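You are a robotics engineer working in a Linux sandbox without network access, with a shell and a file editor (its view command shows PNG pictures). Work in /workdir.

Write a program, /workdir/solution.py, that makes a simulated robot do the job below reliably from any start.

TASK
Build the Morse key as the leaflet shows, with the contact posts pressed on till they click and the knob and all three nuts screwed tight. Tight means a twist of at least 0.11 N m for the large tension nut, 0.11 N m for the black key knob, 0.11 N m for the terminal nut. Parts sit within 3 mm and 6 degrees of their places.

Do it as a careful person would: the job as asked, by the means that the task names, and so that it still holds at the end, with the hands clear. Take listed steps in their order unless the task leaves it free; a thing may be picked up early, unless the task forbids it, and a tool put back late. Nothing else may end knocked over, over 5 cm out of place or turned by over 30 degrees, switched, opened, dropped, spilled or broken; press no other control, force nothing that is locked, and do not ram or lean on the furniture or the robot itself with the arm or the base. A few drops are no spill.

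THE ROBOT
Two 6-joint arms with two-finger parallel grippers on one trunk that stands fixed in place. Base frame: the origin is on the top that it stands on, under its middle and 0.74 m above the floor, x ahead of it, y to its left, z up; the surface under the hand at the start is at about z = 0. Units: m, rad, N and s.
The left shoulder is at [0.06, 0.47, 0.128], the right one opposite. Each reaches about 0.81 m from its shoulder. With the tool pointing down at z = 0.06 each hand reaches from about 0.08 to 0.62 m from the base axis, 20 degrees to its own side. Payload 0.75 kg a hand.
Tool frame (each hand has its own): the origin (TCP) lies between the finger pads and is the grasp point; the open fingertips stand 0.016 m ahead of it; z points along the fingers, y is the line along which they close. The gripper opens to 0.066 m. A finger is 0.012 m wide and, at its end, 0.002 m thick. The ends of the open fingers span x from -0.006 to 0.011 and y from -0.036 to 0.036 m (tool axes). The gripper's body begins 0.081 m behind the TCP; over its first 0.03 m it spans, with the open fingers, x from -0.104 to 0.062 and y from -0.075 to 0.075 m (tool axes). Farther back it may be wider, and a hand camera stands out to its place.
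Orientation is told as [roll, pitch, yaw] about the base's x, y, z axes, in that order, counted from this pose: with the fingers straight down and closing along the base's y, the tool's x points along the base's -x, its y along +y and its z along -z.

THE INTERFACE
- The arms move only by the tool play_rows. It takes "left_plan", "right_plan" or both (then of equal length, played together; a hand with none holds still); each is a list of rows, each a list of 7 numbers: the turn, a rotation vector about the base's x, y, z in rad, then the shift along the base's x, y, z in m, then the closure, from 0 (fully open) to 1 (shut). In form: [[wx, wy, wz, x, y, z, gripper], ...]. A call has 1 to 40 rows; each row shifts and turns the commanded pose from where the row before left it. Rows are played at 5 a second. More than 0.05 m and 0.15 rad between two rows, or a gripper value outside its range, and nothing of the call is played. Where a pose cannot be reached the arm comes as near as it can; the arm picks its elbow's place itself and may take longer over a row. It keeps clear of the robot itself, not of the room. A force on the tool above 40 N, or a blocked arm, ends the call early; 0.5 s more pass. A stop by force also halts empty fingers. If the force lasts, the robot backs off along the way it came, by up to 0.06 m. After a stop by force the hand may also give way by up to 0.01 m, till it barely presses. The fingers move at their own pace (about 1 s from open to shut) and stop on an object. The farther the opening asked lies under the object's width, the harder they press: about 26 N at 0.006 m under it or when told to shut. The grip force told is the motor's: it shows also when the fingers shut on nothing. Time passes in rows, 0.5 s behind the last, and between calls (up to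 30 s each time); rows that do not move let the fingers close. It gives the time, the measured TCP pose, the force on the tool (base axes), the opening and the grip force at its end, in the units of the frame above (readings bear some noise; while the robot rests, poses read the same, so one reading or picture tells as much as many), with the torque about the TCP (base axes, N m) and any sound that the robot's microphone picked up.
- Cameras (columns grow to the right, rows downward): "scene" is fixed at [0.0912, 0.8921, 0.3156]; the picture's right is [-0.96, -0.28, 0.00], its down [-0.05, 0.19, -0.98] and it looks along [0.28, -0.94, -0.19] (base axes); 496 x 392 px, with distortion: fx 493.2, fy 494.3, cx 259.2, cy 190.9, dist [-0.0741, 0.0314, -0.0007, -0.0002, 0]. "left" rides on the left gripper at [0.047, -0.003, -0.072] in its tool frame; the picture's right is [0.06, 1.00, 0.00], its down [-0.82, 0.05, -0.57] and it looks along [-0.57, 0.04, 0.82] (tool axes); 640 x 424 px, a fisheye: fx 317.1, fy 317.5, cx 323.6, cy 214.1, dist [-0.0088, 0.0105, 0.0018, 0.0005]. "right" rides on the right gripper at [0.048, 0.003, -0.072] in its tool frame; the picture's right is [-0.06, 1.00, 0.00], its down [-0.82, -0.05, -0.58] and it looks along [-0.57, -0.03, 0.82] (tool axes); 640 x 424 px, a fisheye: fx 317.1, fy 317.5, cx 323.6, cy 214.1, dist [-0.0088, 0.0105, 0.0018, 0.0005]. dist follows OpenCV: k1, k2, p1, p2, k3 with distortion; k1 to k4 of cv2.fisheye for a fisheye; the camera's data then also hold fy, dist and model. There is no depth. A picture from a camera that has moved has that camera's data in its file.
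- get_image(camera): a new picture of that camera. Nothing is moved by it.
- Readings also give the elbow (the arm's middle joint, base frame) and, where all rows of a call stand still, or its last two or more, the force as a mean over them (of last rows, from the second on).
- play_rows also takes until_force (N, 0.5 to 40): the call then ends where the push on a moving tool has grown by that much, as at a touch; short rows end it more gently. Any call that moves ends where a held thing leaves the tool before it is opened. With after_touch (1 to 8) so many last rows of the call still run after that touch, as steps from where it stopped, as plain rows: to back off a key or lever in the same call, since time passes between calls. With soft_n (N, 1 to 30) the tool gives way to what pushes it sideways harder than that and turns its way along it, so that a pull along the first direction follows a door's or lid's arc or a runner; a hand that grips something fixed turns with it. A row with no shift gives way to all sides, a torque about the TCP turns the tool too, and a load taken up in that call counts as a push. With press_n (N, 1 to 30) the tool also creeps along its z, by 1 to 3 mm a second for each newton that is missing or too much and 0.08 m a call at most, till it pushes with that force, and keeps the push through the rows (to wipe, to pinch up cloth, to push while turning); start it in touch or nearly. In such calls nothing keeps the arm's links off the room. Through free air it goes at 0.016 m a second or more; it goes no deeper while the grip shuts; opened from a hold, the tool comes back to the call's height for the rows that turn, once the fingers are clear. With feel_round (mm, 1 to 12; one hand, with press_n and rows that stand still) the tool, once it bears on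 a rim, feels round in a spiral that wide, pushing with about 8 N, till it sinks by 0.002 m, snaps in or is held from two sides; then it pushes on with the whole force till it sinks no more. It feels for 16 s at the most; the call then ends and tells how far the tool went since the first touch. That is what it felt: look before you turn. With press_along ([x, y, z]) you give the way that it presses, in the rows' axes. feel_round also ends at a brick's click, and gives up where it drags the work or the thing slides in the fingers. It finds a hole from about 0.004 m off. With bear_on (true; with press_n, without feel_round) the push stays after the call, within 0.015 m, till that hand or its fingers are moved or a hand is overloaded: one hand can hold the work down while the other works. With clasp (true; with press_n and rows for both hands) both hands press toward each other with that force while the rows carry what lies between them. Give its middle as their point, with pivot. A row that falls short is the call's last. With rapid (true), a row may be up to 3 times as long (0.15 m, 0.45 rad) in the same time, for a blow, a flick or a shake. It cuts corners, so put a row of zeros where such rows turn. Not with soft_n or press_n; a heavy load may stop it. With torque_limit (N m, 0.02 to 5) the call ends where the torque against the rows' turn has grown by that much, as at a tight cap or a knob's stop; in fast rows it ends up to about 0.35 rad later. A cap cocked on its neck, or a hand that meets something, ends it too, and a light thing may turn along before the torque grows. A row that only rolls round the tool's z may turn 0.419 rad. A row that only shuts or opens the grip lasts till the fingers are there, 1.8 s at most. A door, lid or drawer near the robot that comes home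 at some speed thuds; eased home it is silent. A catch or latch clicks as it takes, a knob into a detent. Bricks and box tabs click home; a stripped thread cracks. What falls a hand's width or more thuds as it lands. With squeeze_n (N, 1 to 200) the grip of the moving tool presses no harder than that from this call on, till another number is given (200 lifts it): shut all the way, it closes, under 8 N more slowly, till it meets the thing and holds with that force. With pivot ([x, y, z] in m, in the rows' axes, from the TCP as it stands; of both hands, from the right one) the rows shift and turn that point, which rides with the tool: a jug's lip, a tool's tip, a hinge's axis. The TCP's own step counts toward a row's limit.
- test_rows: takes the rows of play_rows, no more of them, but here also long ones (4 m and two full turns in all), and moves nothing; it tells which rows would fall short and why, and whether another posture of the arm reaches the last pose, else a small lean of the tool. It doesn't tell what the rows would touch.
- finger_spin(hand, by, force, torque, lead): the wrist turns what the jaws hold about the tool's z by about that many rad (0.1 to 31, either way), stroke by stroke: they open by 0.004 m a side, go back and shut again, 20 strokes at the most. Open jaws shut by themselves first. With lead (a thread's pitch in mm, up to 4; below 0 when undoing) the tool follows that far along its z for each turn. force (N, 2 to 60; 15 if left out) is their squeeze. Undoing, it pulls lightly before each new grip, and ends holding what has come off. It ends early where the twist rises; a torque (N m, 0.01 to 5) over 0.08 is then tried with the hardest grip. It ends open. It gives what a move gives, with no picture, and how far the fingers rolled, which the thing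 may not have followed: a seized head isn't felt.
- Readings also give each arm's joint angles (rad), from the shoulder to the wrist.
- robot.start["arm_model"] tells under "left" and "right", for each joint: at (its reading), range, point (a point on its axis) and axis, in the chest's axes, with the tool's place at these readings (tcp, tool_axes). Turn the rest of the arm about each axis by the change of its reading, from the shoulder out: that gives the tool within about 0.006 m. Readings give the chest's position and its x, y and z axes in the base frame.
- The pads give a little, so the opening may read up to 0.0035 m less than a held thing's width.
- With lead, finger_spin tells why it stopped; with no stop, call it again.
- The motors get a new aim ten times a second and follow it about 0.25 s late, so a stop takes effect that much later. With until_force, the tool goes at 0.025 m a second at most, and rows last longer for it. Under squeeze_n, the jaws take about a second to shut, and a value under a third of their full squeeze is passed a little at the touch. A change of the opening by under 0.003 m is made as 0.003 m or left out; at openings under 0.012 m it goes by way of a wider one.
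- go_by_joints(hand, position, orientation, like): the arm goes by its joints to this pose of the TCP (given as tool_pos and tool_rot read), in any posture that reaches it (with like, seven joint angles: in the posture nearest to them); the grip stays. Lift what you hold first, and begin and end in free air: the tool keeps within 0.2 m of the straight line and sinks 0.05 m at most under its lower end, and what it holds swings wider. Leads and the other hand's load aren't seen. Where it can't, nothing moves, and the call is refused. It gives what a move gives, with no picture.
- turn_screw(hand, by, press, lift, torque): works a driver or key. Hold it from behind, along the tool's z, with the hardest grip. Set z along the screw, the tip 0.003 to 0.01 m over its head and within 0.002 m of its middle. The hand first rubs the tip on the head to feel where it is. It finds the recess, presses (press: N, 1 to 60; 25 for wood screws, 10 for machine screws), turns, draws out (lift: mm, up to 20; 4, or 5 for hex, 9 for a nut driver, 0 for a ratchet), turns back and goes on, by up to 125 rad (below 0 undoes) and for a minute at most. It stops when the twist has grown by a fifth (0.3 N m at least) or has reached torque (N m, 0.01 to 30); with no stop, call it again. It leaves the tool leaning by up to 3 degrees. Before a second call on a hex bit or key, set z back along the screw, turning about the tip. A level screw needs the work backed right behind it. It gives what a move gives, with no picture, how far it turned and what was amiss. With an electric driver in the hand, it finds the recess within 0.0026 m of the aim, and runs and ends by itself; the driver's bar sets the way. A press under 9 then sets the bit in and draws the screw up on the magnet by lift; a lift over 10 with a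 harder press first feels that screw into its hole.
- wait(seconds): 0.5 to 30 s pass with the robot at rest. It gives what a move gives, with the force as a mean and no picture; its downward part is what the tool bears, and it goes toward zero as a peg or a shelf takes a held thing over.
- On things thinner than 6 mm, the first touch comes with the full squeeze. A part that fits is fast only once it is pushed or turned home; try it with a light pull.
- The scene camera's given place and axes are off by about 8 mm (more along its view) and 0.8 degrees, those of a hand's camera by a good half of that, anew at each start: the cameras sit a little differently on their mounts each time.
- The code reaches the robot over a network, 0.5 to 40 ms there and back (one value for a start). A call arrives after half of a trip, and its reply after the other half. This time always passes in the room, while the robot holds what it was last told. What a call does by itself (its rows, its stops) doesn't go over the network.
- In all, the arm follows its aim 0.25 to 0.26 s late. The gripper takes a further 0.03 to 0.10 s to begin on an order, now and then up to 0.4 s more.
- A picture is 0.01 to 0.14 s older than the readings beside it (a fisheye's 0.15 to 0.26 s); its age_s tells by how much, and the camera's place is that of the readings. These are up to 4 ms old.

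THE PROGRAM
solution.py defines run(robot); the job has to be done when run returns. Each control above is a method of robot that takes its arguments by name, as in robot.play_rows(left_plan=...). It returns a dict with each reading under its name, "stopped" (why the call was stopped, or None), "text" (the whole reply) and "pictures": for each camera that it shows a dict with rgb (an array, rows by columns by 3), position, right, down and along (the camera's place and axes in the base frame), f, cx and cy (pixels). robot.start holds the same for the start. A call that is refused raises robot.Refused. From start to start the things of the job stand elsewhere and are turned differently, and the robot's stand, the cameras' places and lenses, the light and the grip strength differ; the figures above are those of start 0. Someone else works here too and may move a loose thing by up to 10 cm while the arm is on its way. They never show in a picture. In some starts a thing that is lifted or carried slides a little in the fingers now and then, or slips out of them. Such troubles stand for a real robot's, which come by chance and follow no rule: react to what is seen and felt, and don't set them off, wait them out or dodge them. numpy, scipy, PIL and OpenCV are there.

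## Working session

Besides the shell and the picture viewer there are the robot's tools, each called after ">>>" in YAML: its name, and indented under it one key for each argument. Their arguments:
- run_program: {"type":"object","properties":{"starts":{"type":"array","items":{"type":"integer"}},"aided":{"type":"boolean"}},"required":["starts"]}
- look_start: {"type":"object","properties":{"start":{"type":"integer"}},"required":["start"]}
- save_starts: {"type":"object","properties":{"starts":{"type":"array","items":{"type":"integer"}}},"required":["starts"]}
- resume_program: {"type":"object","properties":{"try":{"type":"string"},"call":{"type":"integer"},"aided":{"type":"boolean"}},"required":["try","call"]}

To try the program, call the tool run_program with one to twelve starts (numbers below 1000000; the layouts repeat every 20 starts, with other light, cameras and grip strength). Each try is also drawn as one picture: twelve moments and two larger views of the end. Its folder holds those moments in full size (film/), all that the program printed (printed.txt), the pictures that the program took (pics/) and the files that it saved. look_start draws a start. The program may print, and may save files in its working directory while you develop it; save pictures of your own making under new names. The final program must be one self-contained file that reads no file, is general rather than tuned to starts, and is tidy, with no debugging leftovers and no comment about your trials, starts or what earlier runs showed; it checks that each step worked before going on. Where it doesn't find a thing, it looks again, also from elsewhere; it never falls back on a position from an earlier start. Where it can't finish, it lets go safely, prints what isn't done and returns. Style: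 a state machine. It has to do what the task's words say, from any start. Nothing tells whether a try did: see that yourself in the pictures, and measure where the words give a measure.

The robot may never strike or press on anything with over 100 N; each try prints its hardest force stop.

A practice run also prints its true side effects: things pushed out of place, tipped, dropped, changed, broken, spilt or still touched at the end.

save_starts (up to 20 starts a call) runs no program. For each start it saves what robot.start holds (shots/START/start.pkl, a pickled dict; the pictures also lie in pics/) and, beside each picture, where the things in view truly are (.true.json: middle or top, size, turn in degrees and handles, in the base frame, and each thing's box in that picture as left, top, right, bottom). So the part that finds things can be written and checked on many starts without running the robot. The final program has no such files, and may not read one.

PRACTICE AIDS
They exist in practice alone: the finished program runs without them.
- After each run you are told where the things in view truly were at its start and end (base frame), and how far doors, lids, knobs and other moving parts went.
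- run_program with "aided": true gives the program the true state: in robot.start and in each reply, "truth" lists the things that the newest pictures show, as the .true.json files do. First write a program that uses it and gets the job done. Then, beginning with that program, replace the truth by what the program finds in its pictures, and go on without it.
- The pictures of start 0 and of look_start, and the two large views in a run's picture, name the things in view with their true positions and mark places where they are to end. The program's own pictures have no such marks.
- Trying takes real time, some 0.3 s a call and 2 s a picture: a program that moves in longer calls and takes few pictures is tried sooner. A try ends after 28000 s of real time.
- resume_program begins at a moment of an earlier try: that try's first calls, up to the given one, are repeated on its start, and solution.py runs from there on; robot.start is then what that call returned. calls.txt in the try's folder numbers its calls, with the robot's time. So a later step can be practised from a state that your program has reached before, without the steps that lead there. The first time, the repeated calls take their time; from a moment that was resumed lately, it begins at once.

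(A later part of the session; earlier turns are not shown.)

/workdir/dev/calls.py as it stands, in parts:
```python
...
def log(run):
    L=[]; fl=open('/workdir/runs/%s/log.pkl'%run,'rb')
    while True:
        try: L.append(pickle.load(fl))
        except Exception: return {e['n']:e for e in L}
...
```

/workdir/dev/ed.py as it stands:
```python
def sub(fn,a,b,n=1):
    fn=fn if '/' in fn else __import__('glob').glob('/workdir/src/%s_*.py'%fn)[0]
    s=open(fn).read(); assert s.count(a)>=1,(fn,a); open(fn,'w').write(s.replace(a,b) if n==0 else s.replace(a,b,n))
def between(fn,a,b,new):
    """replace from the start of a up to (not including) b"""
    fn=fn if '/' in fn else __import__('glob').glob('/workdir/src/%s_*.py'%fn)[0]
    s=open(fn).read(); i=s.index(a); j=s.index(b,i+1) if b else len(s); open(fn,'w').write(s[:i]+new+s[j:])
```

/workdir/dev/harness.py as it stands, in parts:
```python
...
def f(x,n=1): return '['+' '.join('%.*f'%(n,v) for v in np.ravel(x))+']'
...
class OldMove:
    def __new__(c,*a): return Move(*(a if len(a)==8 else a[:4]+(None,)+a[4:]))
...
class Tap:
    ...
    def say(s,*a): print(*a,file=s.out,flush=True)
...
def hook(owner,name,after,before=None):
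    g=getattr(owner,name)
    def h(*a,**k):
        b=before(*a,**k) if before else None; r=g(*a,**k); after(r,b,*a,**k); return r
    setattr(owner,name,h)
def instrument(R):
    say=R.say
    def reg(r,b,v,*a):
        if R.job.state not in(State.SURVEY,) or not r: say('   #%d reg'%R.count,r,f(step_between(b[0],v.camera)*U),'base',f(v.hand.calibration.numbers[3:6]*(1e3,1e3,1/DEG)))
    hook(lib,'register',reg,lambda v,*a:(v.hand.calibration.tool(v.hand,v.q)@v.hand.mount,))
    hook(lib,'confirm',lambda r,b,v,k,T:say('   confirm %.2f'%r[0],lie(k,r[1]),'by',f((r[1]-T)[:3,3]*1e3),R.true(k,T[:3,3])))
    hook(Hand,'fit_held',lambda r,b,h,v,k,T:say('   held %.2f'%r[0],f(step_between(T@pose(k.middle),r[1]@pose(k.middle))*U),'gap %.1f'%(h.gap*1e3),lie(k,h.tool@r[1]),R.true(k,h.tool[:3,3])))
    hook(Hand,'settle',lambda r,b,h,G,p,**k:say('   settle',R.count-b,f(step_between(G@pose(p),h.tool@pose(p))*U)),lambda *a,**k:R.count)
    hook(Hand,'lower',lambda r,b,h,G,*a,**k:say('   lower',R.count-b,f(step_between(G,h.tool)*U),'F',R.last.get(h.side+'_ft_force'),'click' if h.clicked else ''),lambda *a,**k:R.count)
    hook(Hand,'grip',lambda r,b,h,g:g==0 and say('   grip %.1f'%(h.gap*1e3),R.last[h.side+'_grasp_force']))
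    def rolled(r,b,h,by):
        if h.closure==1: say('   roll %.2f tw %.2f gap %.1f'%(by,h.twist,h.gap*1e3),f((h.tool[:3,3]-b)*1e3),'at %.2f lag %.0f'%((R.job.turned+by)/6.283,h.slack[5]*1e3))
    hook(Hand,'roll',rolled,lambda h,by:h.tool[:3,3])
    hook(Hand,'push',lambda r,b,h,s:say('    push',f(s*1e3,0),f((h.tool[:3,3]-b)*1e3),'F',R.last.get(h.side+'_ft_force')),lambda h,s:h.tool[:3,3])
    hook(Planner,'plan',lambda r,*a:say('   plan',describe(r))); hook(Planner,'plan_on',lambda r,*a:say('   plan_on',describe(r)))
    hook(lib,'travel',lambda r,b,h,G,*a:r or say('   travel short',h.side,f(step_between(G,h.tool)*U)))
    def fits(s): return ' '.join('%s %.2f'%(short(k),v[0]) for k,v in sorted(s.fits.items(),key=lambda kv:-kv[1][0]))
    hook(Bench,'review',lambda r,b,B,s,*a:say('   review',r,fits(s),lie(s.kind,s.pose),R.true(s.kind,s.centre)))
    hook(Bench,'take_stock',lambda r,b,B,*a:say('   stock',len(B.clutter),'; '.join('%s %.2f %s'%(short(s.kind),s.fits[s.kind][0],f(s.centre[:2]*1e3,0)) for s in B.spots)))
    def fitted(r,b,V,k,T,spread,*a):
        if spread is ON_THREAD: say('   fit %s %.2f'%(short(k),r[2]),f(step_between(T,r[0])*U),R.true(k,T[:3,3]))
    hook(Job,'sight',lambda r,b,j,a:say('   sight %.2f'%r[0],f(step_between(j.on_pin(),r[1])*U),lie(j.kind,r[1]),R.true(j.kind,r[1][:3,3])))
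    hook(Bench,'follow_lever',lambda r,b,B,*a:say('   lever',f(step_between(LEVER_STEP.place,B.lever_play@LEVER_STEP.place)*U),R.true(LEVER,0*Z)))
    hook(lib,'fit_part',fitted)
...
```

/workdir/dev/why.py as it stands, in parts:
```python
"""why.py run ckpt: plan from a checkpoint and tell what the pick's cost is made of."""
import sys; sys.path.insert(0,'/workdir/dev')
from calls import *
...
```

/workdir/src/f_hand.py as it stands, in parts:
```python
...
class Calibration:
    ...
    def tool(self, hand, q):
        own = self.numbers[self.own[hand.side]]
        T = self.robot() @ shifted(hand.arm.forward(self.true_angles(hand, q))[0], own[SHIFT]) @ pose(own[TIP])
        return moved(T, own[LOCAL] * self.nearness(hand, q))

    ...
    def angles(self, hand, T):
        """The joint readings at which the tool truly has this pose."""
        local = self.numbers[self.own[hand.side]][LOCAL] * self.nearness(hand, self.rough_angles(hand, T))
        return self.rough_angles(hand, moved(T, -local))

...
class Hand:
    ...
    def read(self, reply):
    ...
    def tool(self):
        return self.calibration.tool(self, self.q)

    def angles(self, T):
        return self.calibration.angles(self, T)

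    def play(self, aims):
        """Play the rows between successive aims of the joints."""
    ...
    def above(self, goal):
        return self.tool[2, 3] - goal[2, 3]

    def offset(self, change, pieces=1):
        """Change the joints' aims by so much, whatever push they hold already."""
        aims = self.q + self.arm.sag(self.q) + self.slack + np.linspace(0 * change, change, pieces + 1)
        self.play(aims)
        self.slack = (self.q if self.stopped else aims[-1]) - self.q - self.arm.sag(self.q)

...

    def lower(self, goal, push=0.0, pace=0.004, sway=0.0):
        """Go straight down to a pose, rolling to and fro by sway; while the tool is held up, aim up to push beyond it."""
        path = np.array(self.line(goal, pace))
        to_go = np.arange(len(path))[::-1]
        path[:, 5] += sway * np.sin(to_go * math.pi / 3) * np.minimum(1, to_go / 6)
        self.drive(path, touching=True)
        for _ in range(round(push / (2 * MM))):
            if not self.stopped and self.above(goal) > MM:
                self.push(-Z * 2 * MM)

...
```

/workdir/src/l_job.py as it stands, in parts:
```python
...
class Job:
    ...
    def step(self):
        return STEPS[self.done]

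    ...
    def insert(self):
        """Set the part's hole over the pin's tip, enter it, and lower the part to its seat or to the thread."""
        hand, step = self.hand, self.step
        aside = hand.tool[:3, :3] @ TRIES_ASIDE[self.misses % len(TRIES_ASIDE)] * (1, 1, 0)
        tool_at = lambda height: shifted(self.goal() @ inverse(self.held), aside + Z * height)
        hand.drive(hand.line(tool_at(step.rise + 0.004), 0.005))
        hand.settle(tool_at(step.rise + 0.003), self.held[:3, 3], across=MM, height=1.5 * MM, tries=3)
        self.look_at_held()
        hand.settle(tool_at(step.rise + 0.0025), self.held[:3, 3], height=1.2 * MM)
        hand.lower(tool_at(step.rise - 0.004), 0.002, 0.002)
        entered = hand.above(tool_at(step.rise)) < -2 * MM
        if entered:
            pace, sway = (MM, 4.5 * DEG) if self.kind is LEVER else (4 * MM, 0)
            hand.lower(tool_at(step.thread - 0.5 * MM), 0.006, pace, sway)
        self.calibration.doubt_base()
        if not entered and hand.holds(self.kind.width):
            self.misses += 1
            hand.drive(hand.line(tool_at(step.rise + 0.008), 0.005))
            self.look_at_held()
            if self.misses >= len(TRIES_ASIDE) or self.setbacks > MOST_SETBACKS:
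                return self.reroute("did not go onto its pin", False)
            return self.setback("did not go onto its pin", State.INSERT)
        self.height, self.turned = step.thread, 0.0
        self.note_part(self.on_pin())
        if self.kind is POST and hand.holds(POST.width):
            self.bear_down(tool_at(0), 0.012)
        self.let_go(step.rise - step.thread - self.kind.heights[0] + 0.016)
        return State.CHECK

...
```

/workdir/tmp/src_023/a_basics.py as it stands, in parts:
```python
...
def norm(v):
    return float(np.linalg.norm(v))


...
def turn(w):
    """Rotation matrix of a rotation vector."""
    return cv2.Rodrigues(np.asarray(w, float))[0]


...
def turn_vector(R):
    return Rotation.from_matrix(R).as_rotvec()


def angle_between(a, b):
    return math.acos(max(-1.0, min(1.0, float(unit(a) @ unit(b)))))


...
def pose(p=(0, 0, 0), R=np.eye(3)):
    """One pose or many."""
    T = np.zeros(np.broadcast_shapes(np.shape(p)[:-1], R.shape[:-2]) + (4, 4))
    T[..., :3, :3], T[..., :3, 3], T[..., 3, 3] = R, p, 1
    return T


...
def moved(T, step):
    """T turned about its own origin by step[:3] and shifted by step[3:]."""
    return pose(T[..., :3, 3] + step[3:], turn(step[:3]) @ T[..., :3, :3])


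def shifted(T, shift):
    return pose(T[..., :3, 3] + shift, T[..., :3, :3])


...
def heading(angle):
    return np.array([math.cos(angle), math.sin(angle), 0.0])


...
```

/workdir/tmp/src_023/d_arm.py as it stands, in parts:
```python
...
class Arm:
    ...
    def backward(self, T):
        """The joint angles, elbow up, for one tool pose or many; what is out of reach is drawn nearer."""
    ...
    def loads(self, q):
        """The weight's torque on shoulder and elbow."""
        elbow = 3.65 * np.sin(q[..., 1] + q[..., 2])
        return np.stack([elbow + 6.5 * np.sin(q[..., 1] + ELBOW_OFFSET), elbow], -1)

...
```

View /workdir/tmp/a.png

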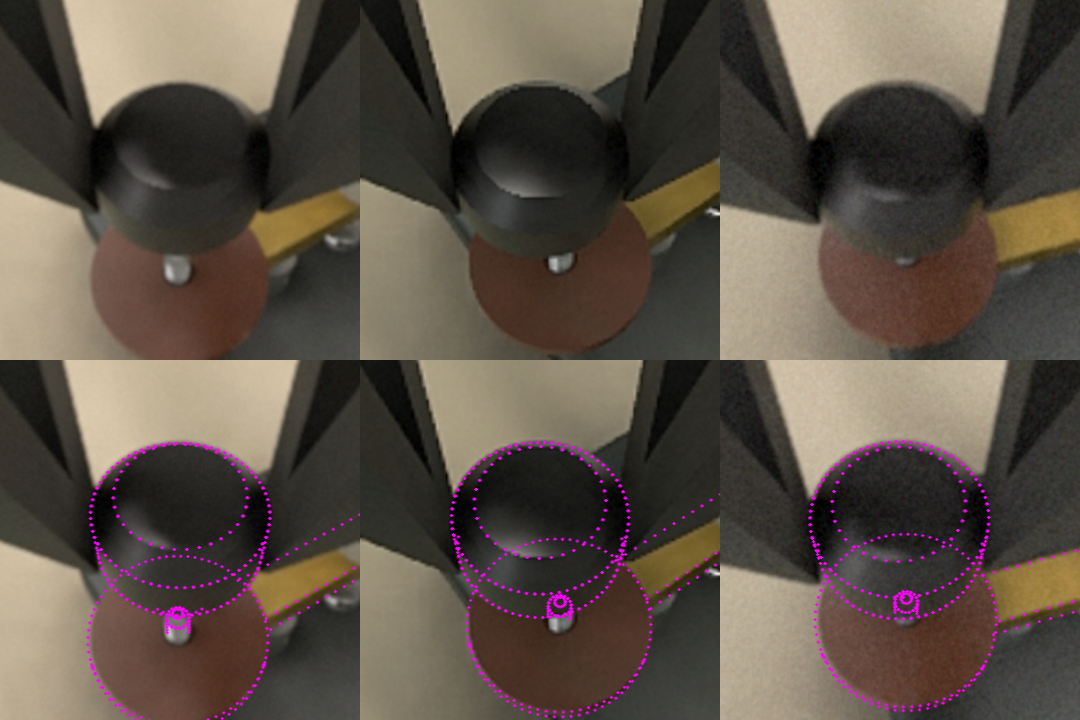

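```bash
cd /workdir; python - <<'E'
import sys; sys.path.insert(0,'/workdir/dev')
from ed import *
between('f','    def offset(self, change','    def lower(','''    def offset(self, changes):
        """Lead the joints' aims through these changes, whatever push they hold already."""
        aims = self.q + self.arm.sag(self.q) + self.slack + np.vstack([np.zeros(6), changes])
        self.play(aims)
        self.slack = (self.q if self.stopped else aims[-1]) - self.q - self.arm.sag(self.q)

    def push(self, *shifts):
        self.offset([self.angles(shifted(self.tool, shift)) - self.angles(self.tool) for shift in shifts])

    def stir(self, radius, sink):
        """Lead the aim once round a level circle while it sinks."""
        self.push(*[radius * heading(k * math.pi / 5) - Z * sink * k / 10 for k in range(11)], -Z * sink)

    def roll(self, by):
        self.offset(np.outer(np.linspace(0, by, math.ceil(abs(by) / ROW_ROLL + 1e-9) + 1)[1:], np.eye(6)[5]))

''')
sub('l','''        entered = hand.above(tool_at(step.rise)) < -2 * MM
''','''        for radius in (0.003, 0.0045):
            if not hand.stopped and hand.above(tool_at(step.rise)) > -2 * MM:
                hand.stir(radius, 1.5 * MM)
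        entered = hand.above(tool_at(step.rise)) < -2 * MM
''')
sub('dev/harness.py',"""lambda r,b,h,s:say('    push',f(s*1e3,0),""","""lambda r,b,h,*s:say('    push' if len(s)==1 else '    stir',f(s[-1]*1e3,0),""")
sub('dev/harness.py',"lambda h,s:h.tool[:3,3])\n    hook(Planner","lambda h,*s:h.tool[:3,3])\n    hook(Planner")
E
awk '/^CHECK nut call 58/,/^CHECK nut call 7/' runs/023_start27/trace.txt | sed 's/ sim .*//; s/reg True \[[^]]*\]//' | cut -c1-120 | head -120
```

```text
CHECK nut call 588
   #590  base [1.9 -0.7 0.3]
   sight 0.70 [-0.2 0.5 -0.0 -0.4 -0.1 -0.2] [60.2 -38.6 51.1] t1 d24 true [59 -38 51] t0 y-63
APPROACH nut call 590
SCREW nut call 591
   #594  base [0.8 -0.7 0.1]
   fit nut 0.82 [0.1 0.1 -0.0 -0.0 0.4 0.0] true [59 -38 51] t0 y-63
   settle 7 [-0.8 0.8 -0.3 1.1 -0.9 2.7]
   SETBACK the terminal nut could not be gripped for screwing
CHECK nut call 604
   #606  base [-0.5 -0.8 0.3]
   sight 0.78 [-0.1 0.2 -0.2 -0.1 0.1 0.2] [58.2 -38.5 51.5] t0 d23 true [59 -38 51] t0 y-63
APPROACH nut call 606
SCREW nut call 607
   #610  base [-0.3 -0.9 0.3]
   fit nut 0.84 [0.0 -0.0 0.0 -0.1 0.4 0.1] true [59 -38 51] t0 y-63
   settle 3 [0.5 0.3 -0.0 -0.3 -0.3 -0.6]
   grip 15.5 33.0
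   lower 1 [-0.1 -0.0 -0.0 0.1 0.1 1.7] F [21.2, -25.9, 4.7] 
   roll 5.60 tw 0.01 gap 15.2 [2.9 4.3 3.8] at 0.89 lag 6
SCREW nut call 618
   #621  base [1.2 0.6 1.8]
   fit nut 0.84 [-0.0 -0.1 -0.0 -0.2 0.3 0.0] true [61 -34 51] t0 y-34
   settle 3 [-0.1 0.6 -0.2 -0.6 0.5 1.0]
   grip 15.2 32.8
   lower 1 [-0.1 0.1 0.0 -0.0 0.0 2.0] F [0.1, -1.8, 3.3] 
   roll 5.59 tw 0.03 gap 15.5 [1.9 3.3 0.3] at 1.78 lag 13
SCREW nut call 629
   #632  base [2.6 3.0 3.8]
   fit nut 0.85 [-0.0 -0.0 0.0 -0.1 0.2 0.0] true [64 -29 50] t0 y6
   settle 7 [-1.4 0.0 -0.2 0.9 -1.7 0.4]
   grip 15.5 33.0
   roll 5.59 tw 0.02 gap 15.5 [1.0 -0.1 0.8] at 2.67 lag 13
SCREW nut call 643
   #646  base [2.7 3.4 3.9]
   fit nut 0.83 [0.0 0.0 -0.0 -0.1 0.2 0.0] true [64 -29 49] t0 y42
   settle 7 [-0.4 -0.0 -0.0 -0.2 1.7 -1.8]
   grip 15.5 32.7
   roll 5.60 tw 0.06 gap 15.5 [2.4 8.9 0.9] at 3.56 lag 15
SCREW nut call 657
   #660  base [4.3 8.9 8.1]
   fit nut 0.78 [-0.1 0.1 -0.0 0.1 0.1 0.0] true [68 -18 48] t0 y78
   settle 3 [0.2 -0.2 0.0 -0.3 0.2 0.8]
   grip 15.5 33.2
   roll 5.60 tw 0.08 gap 15.2 [1.5 5.5 1.1] at 4.45 lag 11
SCREW nut call 667
   #670  base [5.3 13.1 10.7]
   fit nut 0.78 [-0.0 -0.1 -0.0 0.0 0.1 0.0] true [70 -11 48] t0 y115
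   settle 7 [0.1 -0.4 0.1 0.3 -0.2 -3.6]
   SETBACK the terminal nut could not be gripped for screwing
CHECK nut call 680
   #682  base [5.0 14.4 10.9]
   sight 0.72 [0.2 0.1 -0.1 -0.1 0.3 -0.4] [69.6 -11.8 47.4] t0 d-71 true [70 -11 48] t0 y115
APPROACH nut call 682
SCREW nut call 683
   #686  base [5.0 14.5 10.9]
   fit nut 0.83 [0.0 -0.1 0.0 0.1 0.1 0.0] true [70 -11 48] t0 y115
   settle 2 [0.7 -0.1 -0.1 0.4 0.5 -0.6]
   grip 15.5 33.4
   roll 2.72 tw 0.05 gap 15.2 [0.8 -1.3 -1.0] at 4.89 lag 18
   roll 0.41 tw 0.05 gap 15.5 [-0.3 -0.1 -0.3] at 4.95 lag 16
   roll 0.41 tw 0.06 gap 15.5 [-0.3 0.1 -0.1] at 5.02 lag 7
   roll 0.41 tw 0.06 gap 15.9 [-0.2 0.2 -0.1] at 5.08 lag 9
   roll 0.41 tw 0.07 gap 15.9 [0.4 1.7 0.1] at 5.15 lag 3
   roll 0.41 tw 0.06 gap 15.9 [-0.1 0.2 -0.1] at 5.21 lag 5
   roll 0.41 tw 0.02 gap 15.5 [0.0 0.1 -0.1] at 5.28 lag 6
   roll 0.41 tw 0.05 gap 15.5 [0.1 0.2 0.1] at 5.34 lag 7
SCREW nut call 699
   #702  base [5.4 15.4 11.7]
   fit nut 0.75 [-0.0 -0.0 -0.0 0.1 -0.0 0.0] true [70 -9 47] t0 y151
   settle 2 [-0.9 -0.3 -0.0 0.1 -0.2 -1.0]
   grip 15.5 33.1
   roll 0.41 tw 0.08 gap 15.5 [0.7 0.4 0.2] at 5.41 lag 16
   roll 0.41 tw 0.07 gap 15.5 [0.4 -0.1 -0.3] at 5.47 lag 18
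   roll 0.41 tw 0.06 gap 15.9 [0.7 -0.3 0.3] at 5.54 lag 16
   roll 0.41 tw 0.06 gap 15.9 [0.3 -0.5 -0.3] at 5.60 lag 17
   roll 0.41 tw 0.03 gap 15.5 [0.0 -0.6 -0.1] at 5.67 lag 16
   roll 0.41 tw -0.01 gap 15.5 [-0.3 -0.4 -0.1] at 5.73 lag 7
   roll 0.41 tw 0.03 gap 15.2 [-0.2 -0.2 -0.1] at 5.80 lag 9
   roll 0.41 tw 0.06 gap 15.5 [-0.7 -0.3 -0.3] at 5.86 lag 4
   roll 0.41 tw 0.11 gap 15.5 [0.0 1.2 -0.1] at 5.93 lag 9
   roll 0.41 tw 0.22 gap 15.9 [0.1 1.7 0.3] at 6.00 lag 7
TIGHTEN nut call 717
   #719  base [6.0 17.1 12.9]
   fit nut 0.71 [0.3 -0.1 -0.0 0.1 0.5 0.0] true [71 -6 46] t0 y-82
   settle 7 [-0.9 0.2 0.1 -0.2 0.7 -0.9]
   grip 15.9 33.3
   roll 0.41 tw 0.11 gap 16.3 [-0.3 0.2 0.4] at 6.06 lag 13
TIGHTEN nut call 730
   #732  base [5.5 17.5 12.6]
   fit nut 0.69 [0.2 -0.1 -0.0 0.1 0.1 0.0] true [71 -7 46] t0 y-87
   settle 2 [-0.8 0.2 0.1 0.6 0.4 0.9]
   grip 16.3 32.4
   roll 0.41 tw 0.24 gap 15.9 [-0.2 0.4 -0.0] at 6.13 lag 22
TIGHTEN nut call 738
   #740  base [5.6 16.5 12.4]
   fit nut 0.69 [0.0 -0.1 -0.0 0.1 -0.0 0.0] true [71 -7 46] t0 y-89
   settle 4 [-1.1 0.8 -0.0 -0.4 -0.1 0.9]
   grip 15.9 33.1
   roll 0.41 tw 0.02 gap 15.5 [-0.5 1.2 -0.0] at 6.19 lag 12
SCREW nut call 748
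   #751  base [5.7 17.0 12.7]
   fit nut 0.81 [-0.1 -0.0 -0.0 -0.0 0.0 0.0] true [71 -7 46] t0 y-89
   settle 7 [-0.3 -0.3 -0.1 0.4 -0.2 1.5]
   grip 15.9 32.8
   roll 0.41 tw 0.23 gap 15.5 [0.6 1.5 0.3] at 6.26 lag 22
TIGHTEN nut call 762
   #764  base [6.0 18.3 12.9]
   fit nut 0.81 [0.1 -0.0 0.0 -0.1 -0.1 0.0] true [71 -6 46] t0 y-89
   settle 5 [-0.3 -0.2 0.1 -0.6 0.0 0.7]
   grip 15.5 32.7
   roll 0.41 tw 0.16 gap 15.9 [0.8 -0.0 0.1] at 6.32 lag 16
TIGHTEN nut call 773
   #775  base [6.5 18.5 12.9]
   fit nut 0.77 [0.0 -0.1 -0.0 -0.3 -0.2 -0.0] true [71 -6 46] t0 y-90
   settle 2 [-0.5 -0.5 0.0 0.0 -0.3 0.7]
   grip 15.9 33.0
   roll 0.41 tw 0.32 gap 15.9 [1.8 1.5 0.3] at 6.39 lag 23
TIGHTEN nut call 781
   #783  base [6.7 18.7 12.8]
```

```bash
cd /workdir; cat > dev/command.py <<'E'
"""Integrates the rows into the commanded pose, and compares it with the readings."""
import sys; sys.path.insert(0,'/workdir/dev')
from calls import *
def track(run,side):
    L=log(run); S=L[0]['r']; arm=Arm(S,side); h=Hand.__new__(Hand); h.side,h.arm=side,arm; h.read(S); C=h.told.copy(); out=[]
    for n in sorted(L):
        e=L[n]
        if e['name']!='play_rows' or side+'_plan' not in e['kw']: continue
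        rows=np.array(e['kw'][side+'_plan']); before=C.copy(); q0,T0=h.q,h.told
        for r in rows: C=moved(C,r[:6])
        h.read(e['r']); w=rows[:,:3].sum(0)
        out.append(dict(n=n,C=C,before=before,q=h.q,q0=q0,T0=T0,told=h.told,d=arm.backward(C)-h.q,w=w,rolling=norm(w)>2 and norm(rows[:,3:6])<1e-6,closure=rows[-1,6],stopped=h.stopped,sag=arm.sag(h.q)))
    return out
if __name__=='__main__':
    O=track(sys.argv[1],sys.argv[2])
    for k in range(0,len(O),40):
        D=np.array([(o['d']-o['sag']+math.pi)%math.tau-math.pi for o in O[k:k+40]])*1e3; print(O[k]['n'],'mid',f((np.percentile(D,90,0)+np.percentile(D,10,0))/2,0),'half',f((np.percentile(D,90,0)-np.percentile(D,10,0))/2,0))
    for o in O:
        if o['rolling'] and o['closure']==1: print(o['n'],'axis off %.2f°'%(angle_between(o['w'],o['before'][:3,2])/DEG),'moved',f((o['told']-o['T0'])[:3,3]*1e3),'dq',f((o['q']-o['q0'])[:5]*1e3,0),'d',f((o['d']-o['sag'])[:5]*1e3,0),'cmd-told',f((o['C']-o['told'])[:3,3]*1e3))
E
python dev/command.py 023_start27 left; python dev/command.py 023_start27 right
```

```text
2 mid [-1 13 6 -31 -10 32] half [7 27 20 49 21 47]
71 mid [-1 27 -12 -1 8 -1] half [2 24 11 5 8 3]
119 mid [-3 25 -8 7 3 -6] half [4 27 8 11 10 10]
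166 mid [-0 24 -9 -1 7 1] half [2 26 8 4 5 6]
213 mid [-2 20 12 8 -19 -7] half [4 29 26 11 28 10]
263 mid [-2 11 21 14 -29 -9] half [5 25 22 20 23 24]
331 mid [-3 18 -5 5 2 -7] half [6 26 9 13 8 14]
400 mid [-4 16 -1 11 -1 -7] half [2 24 10 5 10 6]
446 mid [-6 15 -1 8 1 -11] half [6 23 14 10 14 11]
546 mid [-4 6 11 6 -9 -7] half [4 26 16 14 14 9]
596 mid [4 -6 42 -18 -36 8] half [3 15 14 4 14 6]
640 mid [2 -16 45 -15 -36 3] half [2 7 15 2 14 6]
684 mid [-1 -7 38 0 -24 1] half [5 19 24 16 25 8]
727 mid [0 -15 46 -6 -37 2] half [4 11 22 12 18 6]
771 mid [1 9 0 -5 5 3] half [3 5 11 9 11 8]
815 mid [-5 10 6 11 -6 -12] half [4 24 9 7 12 7]
864 mid [3 10 22 -12 -30 2] half [1 14 10 4 14 6]
908 mid [1 -2 21 -3 -25 2] half [2 4 7 13 10 6]
951 mid [-3 0 18 2 -19 2] half [2 9 15 9 20 10]
995 mid [-0 5 8 -6 -6 6] half [3 6 14 9 18 9]
1041 mid [-2 12 13 -2 -13 -7] half [6 21 16 16 17 11]
1200 mid [3 -4 23 -10 -26 1] half [1 3 6 5 7 6]
1245 mid [-0 7 9 -2 -10 5] half [4 13 19 13 19 4]
1288 mid [-4 7 4 1 -1 -2] half [5 6 13 16 17 11]
1332 mid [-3 11 16 -0 -20 1] half [6 13 11 17 10 12]
1409 mid [0 1 17 -1 -26 3] half [4 3 8 16 10 7]
1453 mid [-3 5 10 1 -12 -2] half [6 7 13 18 21 13]
1496 mid [-5 -6 25 5 -31 -4] half [3 6 2 4 6 9]
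616 axis off 1.04° moved [2.4 4.2 3.7] dq [9 -26 38 -4 -20] d [-4 -20 54 -14 -49] cmd-told [-1.9 -5.6 16.5]
627 axis off 1.30° moved [1.5 3.2 0.2] dq [4 -4 7 3 2] d [-1 -13 63 -15 -65] cmd-told [0.0 -5.3 9.7]
641 axis off 1.02° moved [0.8 -0.3 0.6] dq [1 -4 5 -2 -7] d [2 -21 59 -13 -45] cmd-told [-0.1 -1.7 15.0]
655 axis off 1.12° moved [2.1 8.7 0.7] dq [7 1 -6 15 33] d [-6 -22 63 -20 -77] cmd-told [-1.5 -10.2 14.5]
665 axis off 0.94° moved [1.2 5.3 1.0] dq [5 -0 -3 6 20] d [-5 -22 58 -16 -63] cmd-told [-1.3 -7.6 15.7]
690 axis off 1.24° moved [1.0 -2.0 -1.4] dq [-5 -39 81 11 -82] d [-3 13 15 14 1] cmd-told [-0.0 1.2 7.5]
876 axis off 1.11° moved [-0.3 -0.3 -1.1] dq [3 -5 13 -10 -16] d [1 25 30 -10 -26] cmd-told [-1.9 -0.2 -5.9]
887 axis off 0.97° moved [-0.3 -0.8 -1.2] dq [-1 4 -4 -0 2] d [3 14 38 -11 -43] cmd-told [0.3 -0.9 -2.3]
895 axis off 0.86° moved [-3.6 1.4 -0.3] dq [-4 2 -2 3 20] d [4 -6 31 -8 -48] cmd-told [4.1 -3.0 10.0]
906 axis off 0.70° moved [-3.4 1.3 -0.2] dq [-3 -0 1 -1 15] d [4 -4 31 -8 -44] cmd-told [2.9 -2.5 8.7]
915 axis off 0.75° moved [-1.3 -0.6 -0.5] dq [-1 -1 3 -4 -1] d [3 -5 29 -6 -29] cmd-told [1.5 -0.8 9.3]
929 axis off 0.86° moved [1.3 -1.8 -0.3] dq [-1 1 -1 1 -10] d [-6 10 -1 11 8] cmd-told [0.2 -1.7 10.6]
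1197 axis off 1.05° moved [-1.2 -1.5 -1.2] dq [-2 -1 6 -4 -10] d [4 13 40 -7 -40] cmd-told [0.5 0.3 -3.1]
1212 axis off 0.63° moved [-1.2 -1.3 -0.8] dq [-1 -0 3 -6 -6] d [3 19 30 -0 -29] cmd-told [1.3 1.2 -3.3]
1220 axis off 0.67° moved [-1.2 -1.3 0.1] dq [-1 -0 -0 -6 -2] d [4 -8 27 -1 -34] cmd-told [3.0 -1.3 11.4]
1229 axis off 0.64° moved [-1.1 -1.0 -0.2] dq [-2 -1 2 -3 -3] d [2 -7 28 -3 -29] cmd-told [1.3 -0.9 10.5]
1238 axis off 0.63° moved [-1.2 -1.5 -0.2] dq [-1 -1 3 -6 -6] d [3 -5 26 -5 -26] cmd-told [1.3 -0.7 10.4]
1249 axis off 0.71° moved [2.5 -3.2 -0.1] dq [1 -0 1 -3 -21] d [-6 6 6 11 21] cmd-told [-2.9 2.1 10.2]
1394 axis off 0.83° moved [-1.0 -0.7 -1.4] dq [1 -1 6 -8 -9] d [1 24 27 -4 -30] cmd-told [-0.0 -0.4 -5.8]
1405 axis off 0.93° moved [-1.7 -0.8 -1.7] dq [0 -1 7 -10 -8] d [2 23 29 -4 -32] cmd-told [0.3 -0.2 -5.6]
1416 axis off 0.66° moved [-1.2 -0.5 -1.0] dq [-1 -2 6 -4 -7] d [4 1 21 -2 -27] cmd-told [2.2 -1.2 7.4]
1426 axis off 0.77° moved [-1.6 -0.4 0.0] dq [-1 -1 2 -6 0] d [4 -2 20 -5 -36] cmd-told [2.9 -3.3 9.1]
1435 axis off 0.85° moved [-1.7 -0.5 0.1] dq [-2 0 -1 -4 3] d [3 -3 20 -5 -38] cmd-told [2.9 -3.8 9.5]
1443 axis off 0.85° moved [1.1 -3.0 0.0] dq [1 0 0 -5 -16] d [-6 13 -0 15 12] cmd-told [-0.1 0.5 7.6]
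1 mid [3 21 -6 -7 -15 8] half [10 30 34 20 40 20]
488 mid [8 33 -2 -24 -18 22] half [6 26 22 7 31 8]
1054 mid [4 10 24 -13 -32 18] half [7 25 32 14 34 11]
1102 mid [10 21 -7 -27 1 25] half [3 22 11 7 8 11]
1177 mid [9 21 -0 -22 -0 21] half [4 20 16 6 9 9]
```

```bash
cd /workdir; cat > /tmp/t4.py <<'E'
import sys; sys.path.insert(0,'/workdir/dev')
from command import *
from scipy.optimize import least_squares
for run in ('023_start27','023_start30','023_start22','023_start25','023_start29'):
  for side in SIDES:
    O=track(run,side); S=log(run)[0]['r']; arm=Arm(S,side); h=Hand.__new__(Hand); h.side,h.arm=side,arm; h.read(S); T0=h.told
    O=[o for o in O if o['q'][2]>.6]
    if len(O)<150: continue
    C=np.array([o['C'] for o in O]); Q=np.array([o['q'] for o in O]); dQ=Q-np.array([o['q0'] for o in O]); W=np.abs(dQ)>.012; sg=np.sign(dQ); ld=arm.loads(Q); sag=np.array([o['sag'] for o in O]); play=np.array([arm.play(q) for q in Q])
    def res(x):
        q=arm.backward(shifted(C@pose(R=turn(x[:3])),x[3:6])); d=(q-Q+math.pi)%math.tau-math.pi
        return ((d-sag*np.r_[1,x[6:8],1,x[8],1]-sg*play*x[9:15])*1e3)[W]
    r=least_squares(res,np.r_[np.zeros(6),np.ones(9)],loss='soft_l1',f_scale=3); e=np.zeros(Q.shape); e[W]=res(r.x)
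    R0=T0[:3,:3]@turn(r.x[:3])@TOOL_DOWN.T
    print(run[4:],side,len(O),'start rot',S[side+'_tool_rot'],'cmd rot',f(turn_vector(R0),3),'dpos',f(r.x[3:6]*1e3),'sag',f(r.x[6:9]),'play',f(r.x[9:]),'mad',f([np.median(np.abs(e[W[:,j],j]))*1.5 for j in range(6)]))
E
python /tmp/t4.py
```

```text
start27 left 1086 start rot [0.009, 0.007, -0.002] cmd rot [-0.004 -0.002 -0.002] dpos [0.8 0.1 6.2] sag [0.9 1.6 -0.8] play [0.6 1.0 0.8 0.9 0.5 2.0] mad [2.4 5.0 6.1 3.2 5.0 5.4]
start27 right 193 start rot [-0.011, 0.007, 0.0] cmd rot [0.008 -0.005 0.003] dpos [-0.6 -1.2 7.7] sag [1.0 1.1 1.4] play [0.7 1.0 0.9 0.7 0.7 1.0] mad [1.5 4.0 4.9 3.9 6.0 3.4]
start30 left 912 start rot [0.005, 0.009, 0.0] cmd rot [-0.006 -0.004 0.009] dpos [-0.3 0.9 6.0] sag [0.9 1.1 1.6] play [0.6 1.1 0.8 0.8 0.4 2.1] mad [1.8 4.0 6.0 3.0 5.9 7.9]
start30 right 330 start rot [-0.014, 0.009, 0.002] cmd rot [0.008 -0.005 0.002] dpos [-0.6 -3.6 9.8] sag [0.9 0.8 3.5] play [0.7 0.9 0.8 1.1 0.4 1.5] mad [3.1 4.5 9.4 3.6 5.1 5.9]
start22 right 1268 start rot [-0.012, 0.008, 0.002] cmd rot [0.006 -0.005 0.003] dpos [-0.6 -0.6 11.5] sag [0.9 1.2 0.3] play [0.7 0.9 0.9 0.8 0.7 2.0] mad [2.4 4.0 6.0 3.0 4.6 6.7]
start25 right 866 start rot [-0.009, 0.007, 0.0] cmd rot [0.007 -0.005 -0.000] dpos [-1.8 -0.3 7.3] sag [1.0 0.9 -0.2] play [0.5 0.9 0.6 0.6 0.6 1.7] mad [2.9 4.9 5.6 3.2 4.8 7.2]
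start29 right 1082 start rot [-0.01, 0.005, 0.002] cmd rot [0.005 -0.005 0.001] dpos [1.1 -1.3 5.9] sag [0.9 1.0 0.6] play [0.7 0.9 0.9 0.7 0.5 1.8] mad [3.2 3.8 5.4 2.8 5.4 7.0]
```

```bash
cd /workdir; cat >> /tmp/t4.py <<'E'
    for o in track(run,side):
        if o['rolling'] and o['closure']==1:
            B=shifted(o['before']@pose(R=turn(r.x[:3])),r.x[3:6]); A=shifted(o['C']@pose(R=turn(r.x[:3])),r.x[3:6])
            print('  ',o['n'],'off %.2f°'%(angle_between(o['w'],B[:3,2])/DEG),'moved',f((o['told']-o['T0'])[:3,3]*1e3),'dq',f((o['q']-o['q0'])[:5]*1e3,0),'slack before',f((arm.backward(B)-o['q0']-o['sag'])[:5]*1e3,0),'after',f((arm.backward(A)-o['q']-o['sag'])[:5]*1e3,0),'el %.2f'%o['q'][2])
E
sed -i "s/for run in (.*/for run in ('023_start27','023_start25'):/" /tmp/t4.py; python /tmp/t4.py; python dev/calls.py 023_start27 643 657 | cut -c1-150
```

```text
start27 left 1086 start rot [0.009, 0.007, -0.002] cmd rot [-0.004 -0.002 -0.002] dpos [0.8 0.1 6.2] sag [0.9 1.6 -0.8] play [0.6 1.0 0.8 0.9 0.5 2.0] mad [2.4 5.0 6.1 3.2 5.0 5.4]
   616 off 0.51° moved [2.4 4.2 3.7] dq [9 -26 38 -4 -20] slack before [1 -19 17 -2 -5] after [-6 2 -11 -4 6] el 0.65
   627 off 0.39° moved [1.5 3.2 0.2] dq [4 -4 7 3 2] slack before [3 8 -2 -5 -1] after [-3 7 2 -6 -11] el 0.67
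   641 off 0.27° moved [0.8 -0.3 0.6] dq [1 -4 5 -2 -7] slack before [1 -1 -2 -2 6] after [0 -1 -1 -3 8] el 0.68
   655 off 0.24° moved [2.1 8.7 0.7] dq [7 1 -6 15 33] slack before [-0 -1 -3 2 9] after [-8 -3 5 -11 -26] el 0.69
   665 off 0.03° moved [1.2 5.3 1.0] dq [5 -0 -3 6 20] slack before [-1 -2 -6 -0 11] after [-7 -2 -2 -6 -10] el 0.69
   690 off 1.09° moved [1.0 -2.0 -1.4] dq [-5 -39 81 11 -82] slack before [1 10 5 2 -1] after [2 1 17 1 1] el 0.75
   876 off 0.85° moved [-0.3 -0.3 -1.1] dq [3 -5 13 -10 -16] slack before [-2 29 6 -1 3] after [-2 31 -2 -0 13] el 1.18
   887 off 0.07° moved [-0.3 -0.8 -1.2] dq [-1 4 -4 -0 2] slack before [-0 24 2 -2 -2] after [1 20 6 -1 -4] el 1.18
   895 off 0.24° moved [-3.6 1.4 -0.3] dq [-4 2 -2 3 20] slack before [-2 0 -1 3 8] after [2 0 -2 2 -9] el 1.18
   906 off 0.22° moved [-3.4 1.3 -0.2] dq [-3 -0 1 -1 15] slack before [-2 0 2 2 8] after [1 2 -1 1 -5] el 1.18
   915 off 0.29° moved [-1.3 -0.6 -0.5] dq [-1 -1 3 -4 -1] slack before [-2 1 0 3 7] after [1 2 -3 3 9] el 1.19
   929 off 0.06° moved [1.3 -1.8 -0.3] dq [-1 1 -1 1 -10] slack before [-2 0 -4 0 2] after [-0 -2 -1 -1 10] el 1.20
   1197 off 0.14° moved [-1.2 -1.5 -1.2] dq [-2 -1 6 -4 -10] slack before [-0 21 10 -3 -8] after [1 21 6 3 -1] el 1.13
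   1212 off 0.28° moved [-1.2 -1.3 -0.8] dq [-1 -0 3 -6 -6] slack before [-1 24 4 5 1] after [1 26 -3 9 10] el 1.15
   1220 off 0.24° moved [-1.2 -1.3 0.1] dq [-1 -0 -0 -6 -2] slack before [-0 -2 -5 3 0] after [1 0 -8 8 6] el 1.14
   1229 off 0.27° moved [-1.1 -1.0 -0.2] dq [-2 -1 2 -3 -3] slack before [-2 -2 -1 4 3] after [0 1 -7 6 11] el 1.15
   1238 off 0.29° moved [-1.2 -1.5 -0.2] dq [-1 -1 3 -6 -6] slack before [-1 -1 -1 1 3] after [1 2 -8 5 13] el 1.16
   1249 off 0.21° moved [2.5 -3.2 -0.1] dq [1 -0 1 -3 -21] slack before [-1 -1 -2 1 10] after [-0 -4 4 -2 23] el 1.16
   1394 off 0.28° moved [-1.0 -0.7 -1.4] dq [1 -1 6 -8 -9] slack before [-2 29 3 1 0] after [-1 30 -3 6 8] el 1.28
   1405 off 0.30° moved [-1.7 -0.8 -1.7] dq [0 -1 7 -10 -8] slack before [-2 29 4 -1 -0] after [-0 28 -1 6 6] el 1.29
   1416 off 0.27° moved [-1.2 -0.5 -1.0] dq [-1 -2 6 -4 -7] slack before [-1 3 -1 6 1] after [1 6 -10 7 11] el 1.30
   1426 off 0.18° moved [-1.6 -0.4 0.0] dq [-1 -1 2 -6 0] slack before [-0 3 -9 1 1] after [1 4 -11 4 2] el 1.30
   1435 off 0.07° moved [-1.7 -0.5 0.1] dq [-2 0 -1 -4 3] slack before [-1 3 -12 1 3] after [1 3 -11 4 0] el 1.30
   1443 off 0.07° moved [1.1 -3.0 0.0] dq [1 0 0 -5 -16] slack before [1 3 -5 -1 2] after [1 2 -3 3 15] el 1.30
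start27 right 193 start rot [-0.011, 0.007, 0.0] cmd rot [0.008 -0.005 0.003] dpos [-0.6 -1.2 7.7] sag [1.0 1.1 1.4] play [0.7 1.0 0.9 0.7 0.7 1.0] mad [1.5 4.0 4.9 3.9 6.0 3.4]
start25 right 866 start rot [-0.009, 0.007, 0.0] cmd rot [0.007 -0.005 -0.000] dpos [-1.8 -0.3 7.3] sag [1.0 0.9 -0.2] play [0.5 0.9 0.6 0.6 0.6 1.7] mad [2.9 4.9 5.6 3.2 4.8 7.2]
   346 off 0.14° moved [1.3 -0.7 -0.7] dq [-2 0 3 -2 -5] slack before [-1 22 6 -2 -3] after [1 21 5 -1 0] el 1.48
   358 off 0.28° moved [0.8 -0.6 -1.5] dq [0 -3 10 -6 -15] slack before [-1 25 11 -2 -6] after [-1 26 3 1 6] el 1.47
   367 off 0.09° moved [0.4 -2.7 -0.3] dq [-4 1 -1 -1 11] slack before [-3 1 -4 -1 2] after [1 1 -4 -0 -7] el 1.47
   377 off 0.25° moved [0.8 -0.9 -0.7] dq [-0 -5 11 -6 -14] slack before [-1 2 11 -0 -4] after [1 6 0 2 10] el 1.48
   387 off 0.25° moved [0.7 -1.8 -0.3] dq [1 -1 2 -12 1] slack before [3 2 1 -4 5] after [3 1 1 6 1] el 1.48
   396 off 0.25° moved [2.9 3.3 0.0] dq [2 -2 4 -3 -28] slack before [1 2 3 -3 -5] after [-1 -2 8 1 11] el 1.49
   488 off 0.26° moved [0.9 -0.9 -0.3] dq [0 -3 6 -7 -6] slack before [-2 26 1 0 4] after [-1 29 -5 3 10] el 1.11
   503 off 0.10° moved [0.8 -0.4 -1.3] dq [-1 0 4 -3 -6] slack before [-1 27 5 -0 -4] after [0 26 2 1 1] el 1.10
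   517 off 0.20° moved [3.5 -5.1 -0.7] dq [-8 -2 6 -7 3] slack before [-0 2 0 -1 1] after [9 2 -2 5 -6] el 1.11
   525 off 0.15° moved [3.8 -5.3 -0.5] dq [-8 -0 2 -9 8] slack before [-0 2 -7 -6 4] after [8 1 -6 4 -7] el 1.11
   538 off 0.11° moved [2.2 -3.3 -0.4] dq [-6 -0 2 -3 4] slack before [-1 2 -10 3 2] after [5 2 -10 6 -5] el 1.11
   552 off 0.04° moved [3.2 0.2 -0.1] dq [-4 0 -0 -3 -10] slack before [0 3 -4 1 1] after [3 2 -2 5 10] el 1.11
   858 off 0.08° moved [2.2 1.3 -0.8] dq [-2 5 -5 -1 -4] slack before [-4 18 7 2 1] after [-2 13 12 2 6] el 1.50
   869 off 0.35° moved [2.4 -1.1 -0.9] dq [-6 2 0 2 -2] slack before [-2 16 10 -2 -10] after [3 14 10 1 -8] el 1.49
   883 off 0.06° moved [0.9 -0.2 -0.4] dq [-0 -0 2 -4 -4] slack before [-1 -5 8 -2 3] after [-0 -5 7 1 6] el 1.50
   896 off 0.06° moved [1.1 -1.0 -0.3] dq [-2 0 1 -3 1] slack before [-2 -5 5 -2 1] after [0 -5 5 0 -0] el 1.50
   904 off 0.11° moved [0.9 -0.9 -0.6] dq [-1 1 0 -5 1] slack before [-0 -4 4 -3 2] after [0 -6 5 2 -1] el 1.50
   913 off 0.19° moved [1.2 1.4 -0.1] dq [-1 1 -1 0 -8] slack before [1 -5 4 -1 11] after [0 -10 11 2 11] el 1.50
   1008 off 0.17° moved [1.3 -0.6 -1.4] dq [-1 2 2 -5 -3] slack before [-1 14 13 1 1] after [1 12 11 3 4] el 1.62
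   1019 off 0.14° moved [1.1 -0.6 -1.2] dq [-3 2 1 -1 -1] slack before [-2 12 11 3 -0] after [0 11 9 4 3] el 1.62
   1029 off 0.14° moved [-0.4 -2.6 -0.5] dq [0 0 1 -5 11] slack before [-2 -10 3 -2 9] after [-1 -10 1 1 -0] el 1.61
   1041 off 0.16° moved [-0.8 -2.7 -0.8] dq [-1 0 2 0 11] slack before [-2 -9 7 3 6] after [-1 -8 3 3 -2] el 1.62
   1051 off 0.32° moved [-0.6 -1.8 -0.5] dq [-3 2 -2 5 12] slack before [1 -9 -1 5 8] after [3 -9 -2 2 1] el 1.63
   1062 off 0.25° moved [0.8 0.5 -0.2] dq [2 1 -0 -8 -4] slack before [-2 -10 7 3 8] after [0 -10 6 2 13] el 1.62
643 l 2 cmd [0.1 0.5 1.4] tip [66.6 -32.6 50.1] F [1.4, -4.2, -1.5] tw 0.01 gap 32.6 q5 2.79 
644 l 14 cmd [0.0 0.0 0.0] tip [64.3 -33.5 50.5] F [-9.5, 10.6, -5.1] tw 0.01 gap 32.6 q5 -2.78 
645 l 1 cmd [0.0 0.0 0.0] tip [64.3 -33.7 50.8] F [-7.9, 9.6, -4.4] tw -0.05 gap 32.6 q5 -2.79 
646 pic [-17 220 17] t0 y-165 z[0.01, 0.023] [64 -29 49] t0 y42 z[0.043, 0.056]
647 l 2 cmd [-1.4 2.9 -3.1] tip [63.9 -31.4 47.2] F [8.1, -10.1, 0.0] tw 0.01 gap 32.6 q5 -2.79 
648 l 2 cmd [1.5 -3.1 5.3] tip [62.9 -32.5 49.4] F [-8.7, 8.6, -4.5] tw 0.03 gap 32.6 q5 -2.79 
649 l 2 cmd [-1.2 1.0 -2.1] tip [65.5 -31.5 50.8] F [-5.2, 5.6, -3.9] tw 0.00 gap 32.6 q5 -2.79 
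650 l 2 cmd [-0.2 0.5 -3.7] tip [63.9 -32.9 49.9] F [8.5, -10.2, 1.7] tw -0.04 gap 32.6 q5 -2.80 
651 l 2 cmd [0.0 1.8 -0.4] tip [63.6 -30.4 45.9] F [15.0, -18.1, 2.4] tw 0.03 gap 32.6 q5 -2.79 
652 l 2 cmd [1.4 -4.4 6.9] tip [64.7 -34.0 51.6] F [7.9, -10.4, 0.6] tw -0.01 gap 32.6 q5 -2.80 
653 l 2 cmd [-1.5 4.7 -7.5] tip [63.9 -30.5 46.3] F [13.3, -16.7, 3.6] tw 0.03 gap 32.6 q5 -2.79 
654 l 1 cmd [0.0 0.0 0.0] tip [63.5 -30.7 46.3] F [7.0, -9.0, -1.0] tw 0.00 gap 15.5 q5 -2.80 
655 l 14 cmd [0.0 0.0 0.0] tip [67.6 -19.9 47.0] F [8.3, -7.4, 8.5] tw 0.06 gap 15.5 q5 2.78 
656 l 1 cmd [0.0 0.0 0.0] tip [67.6 -27.5 47.8] F [9.3, -10.5, 2.0] tw -0.05 gap 32.6 q5 2.79 
657 l 2 cmd [2.2 -0.2 3.7] tip [68.5 -28.6 48.9] F [8.5, -11.3, 1.1] tw -0.02 gap 32.6 q5 2.79 
```

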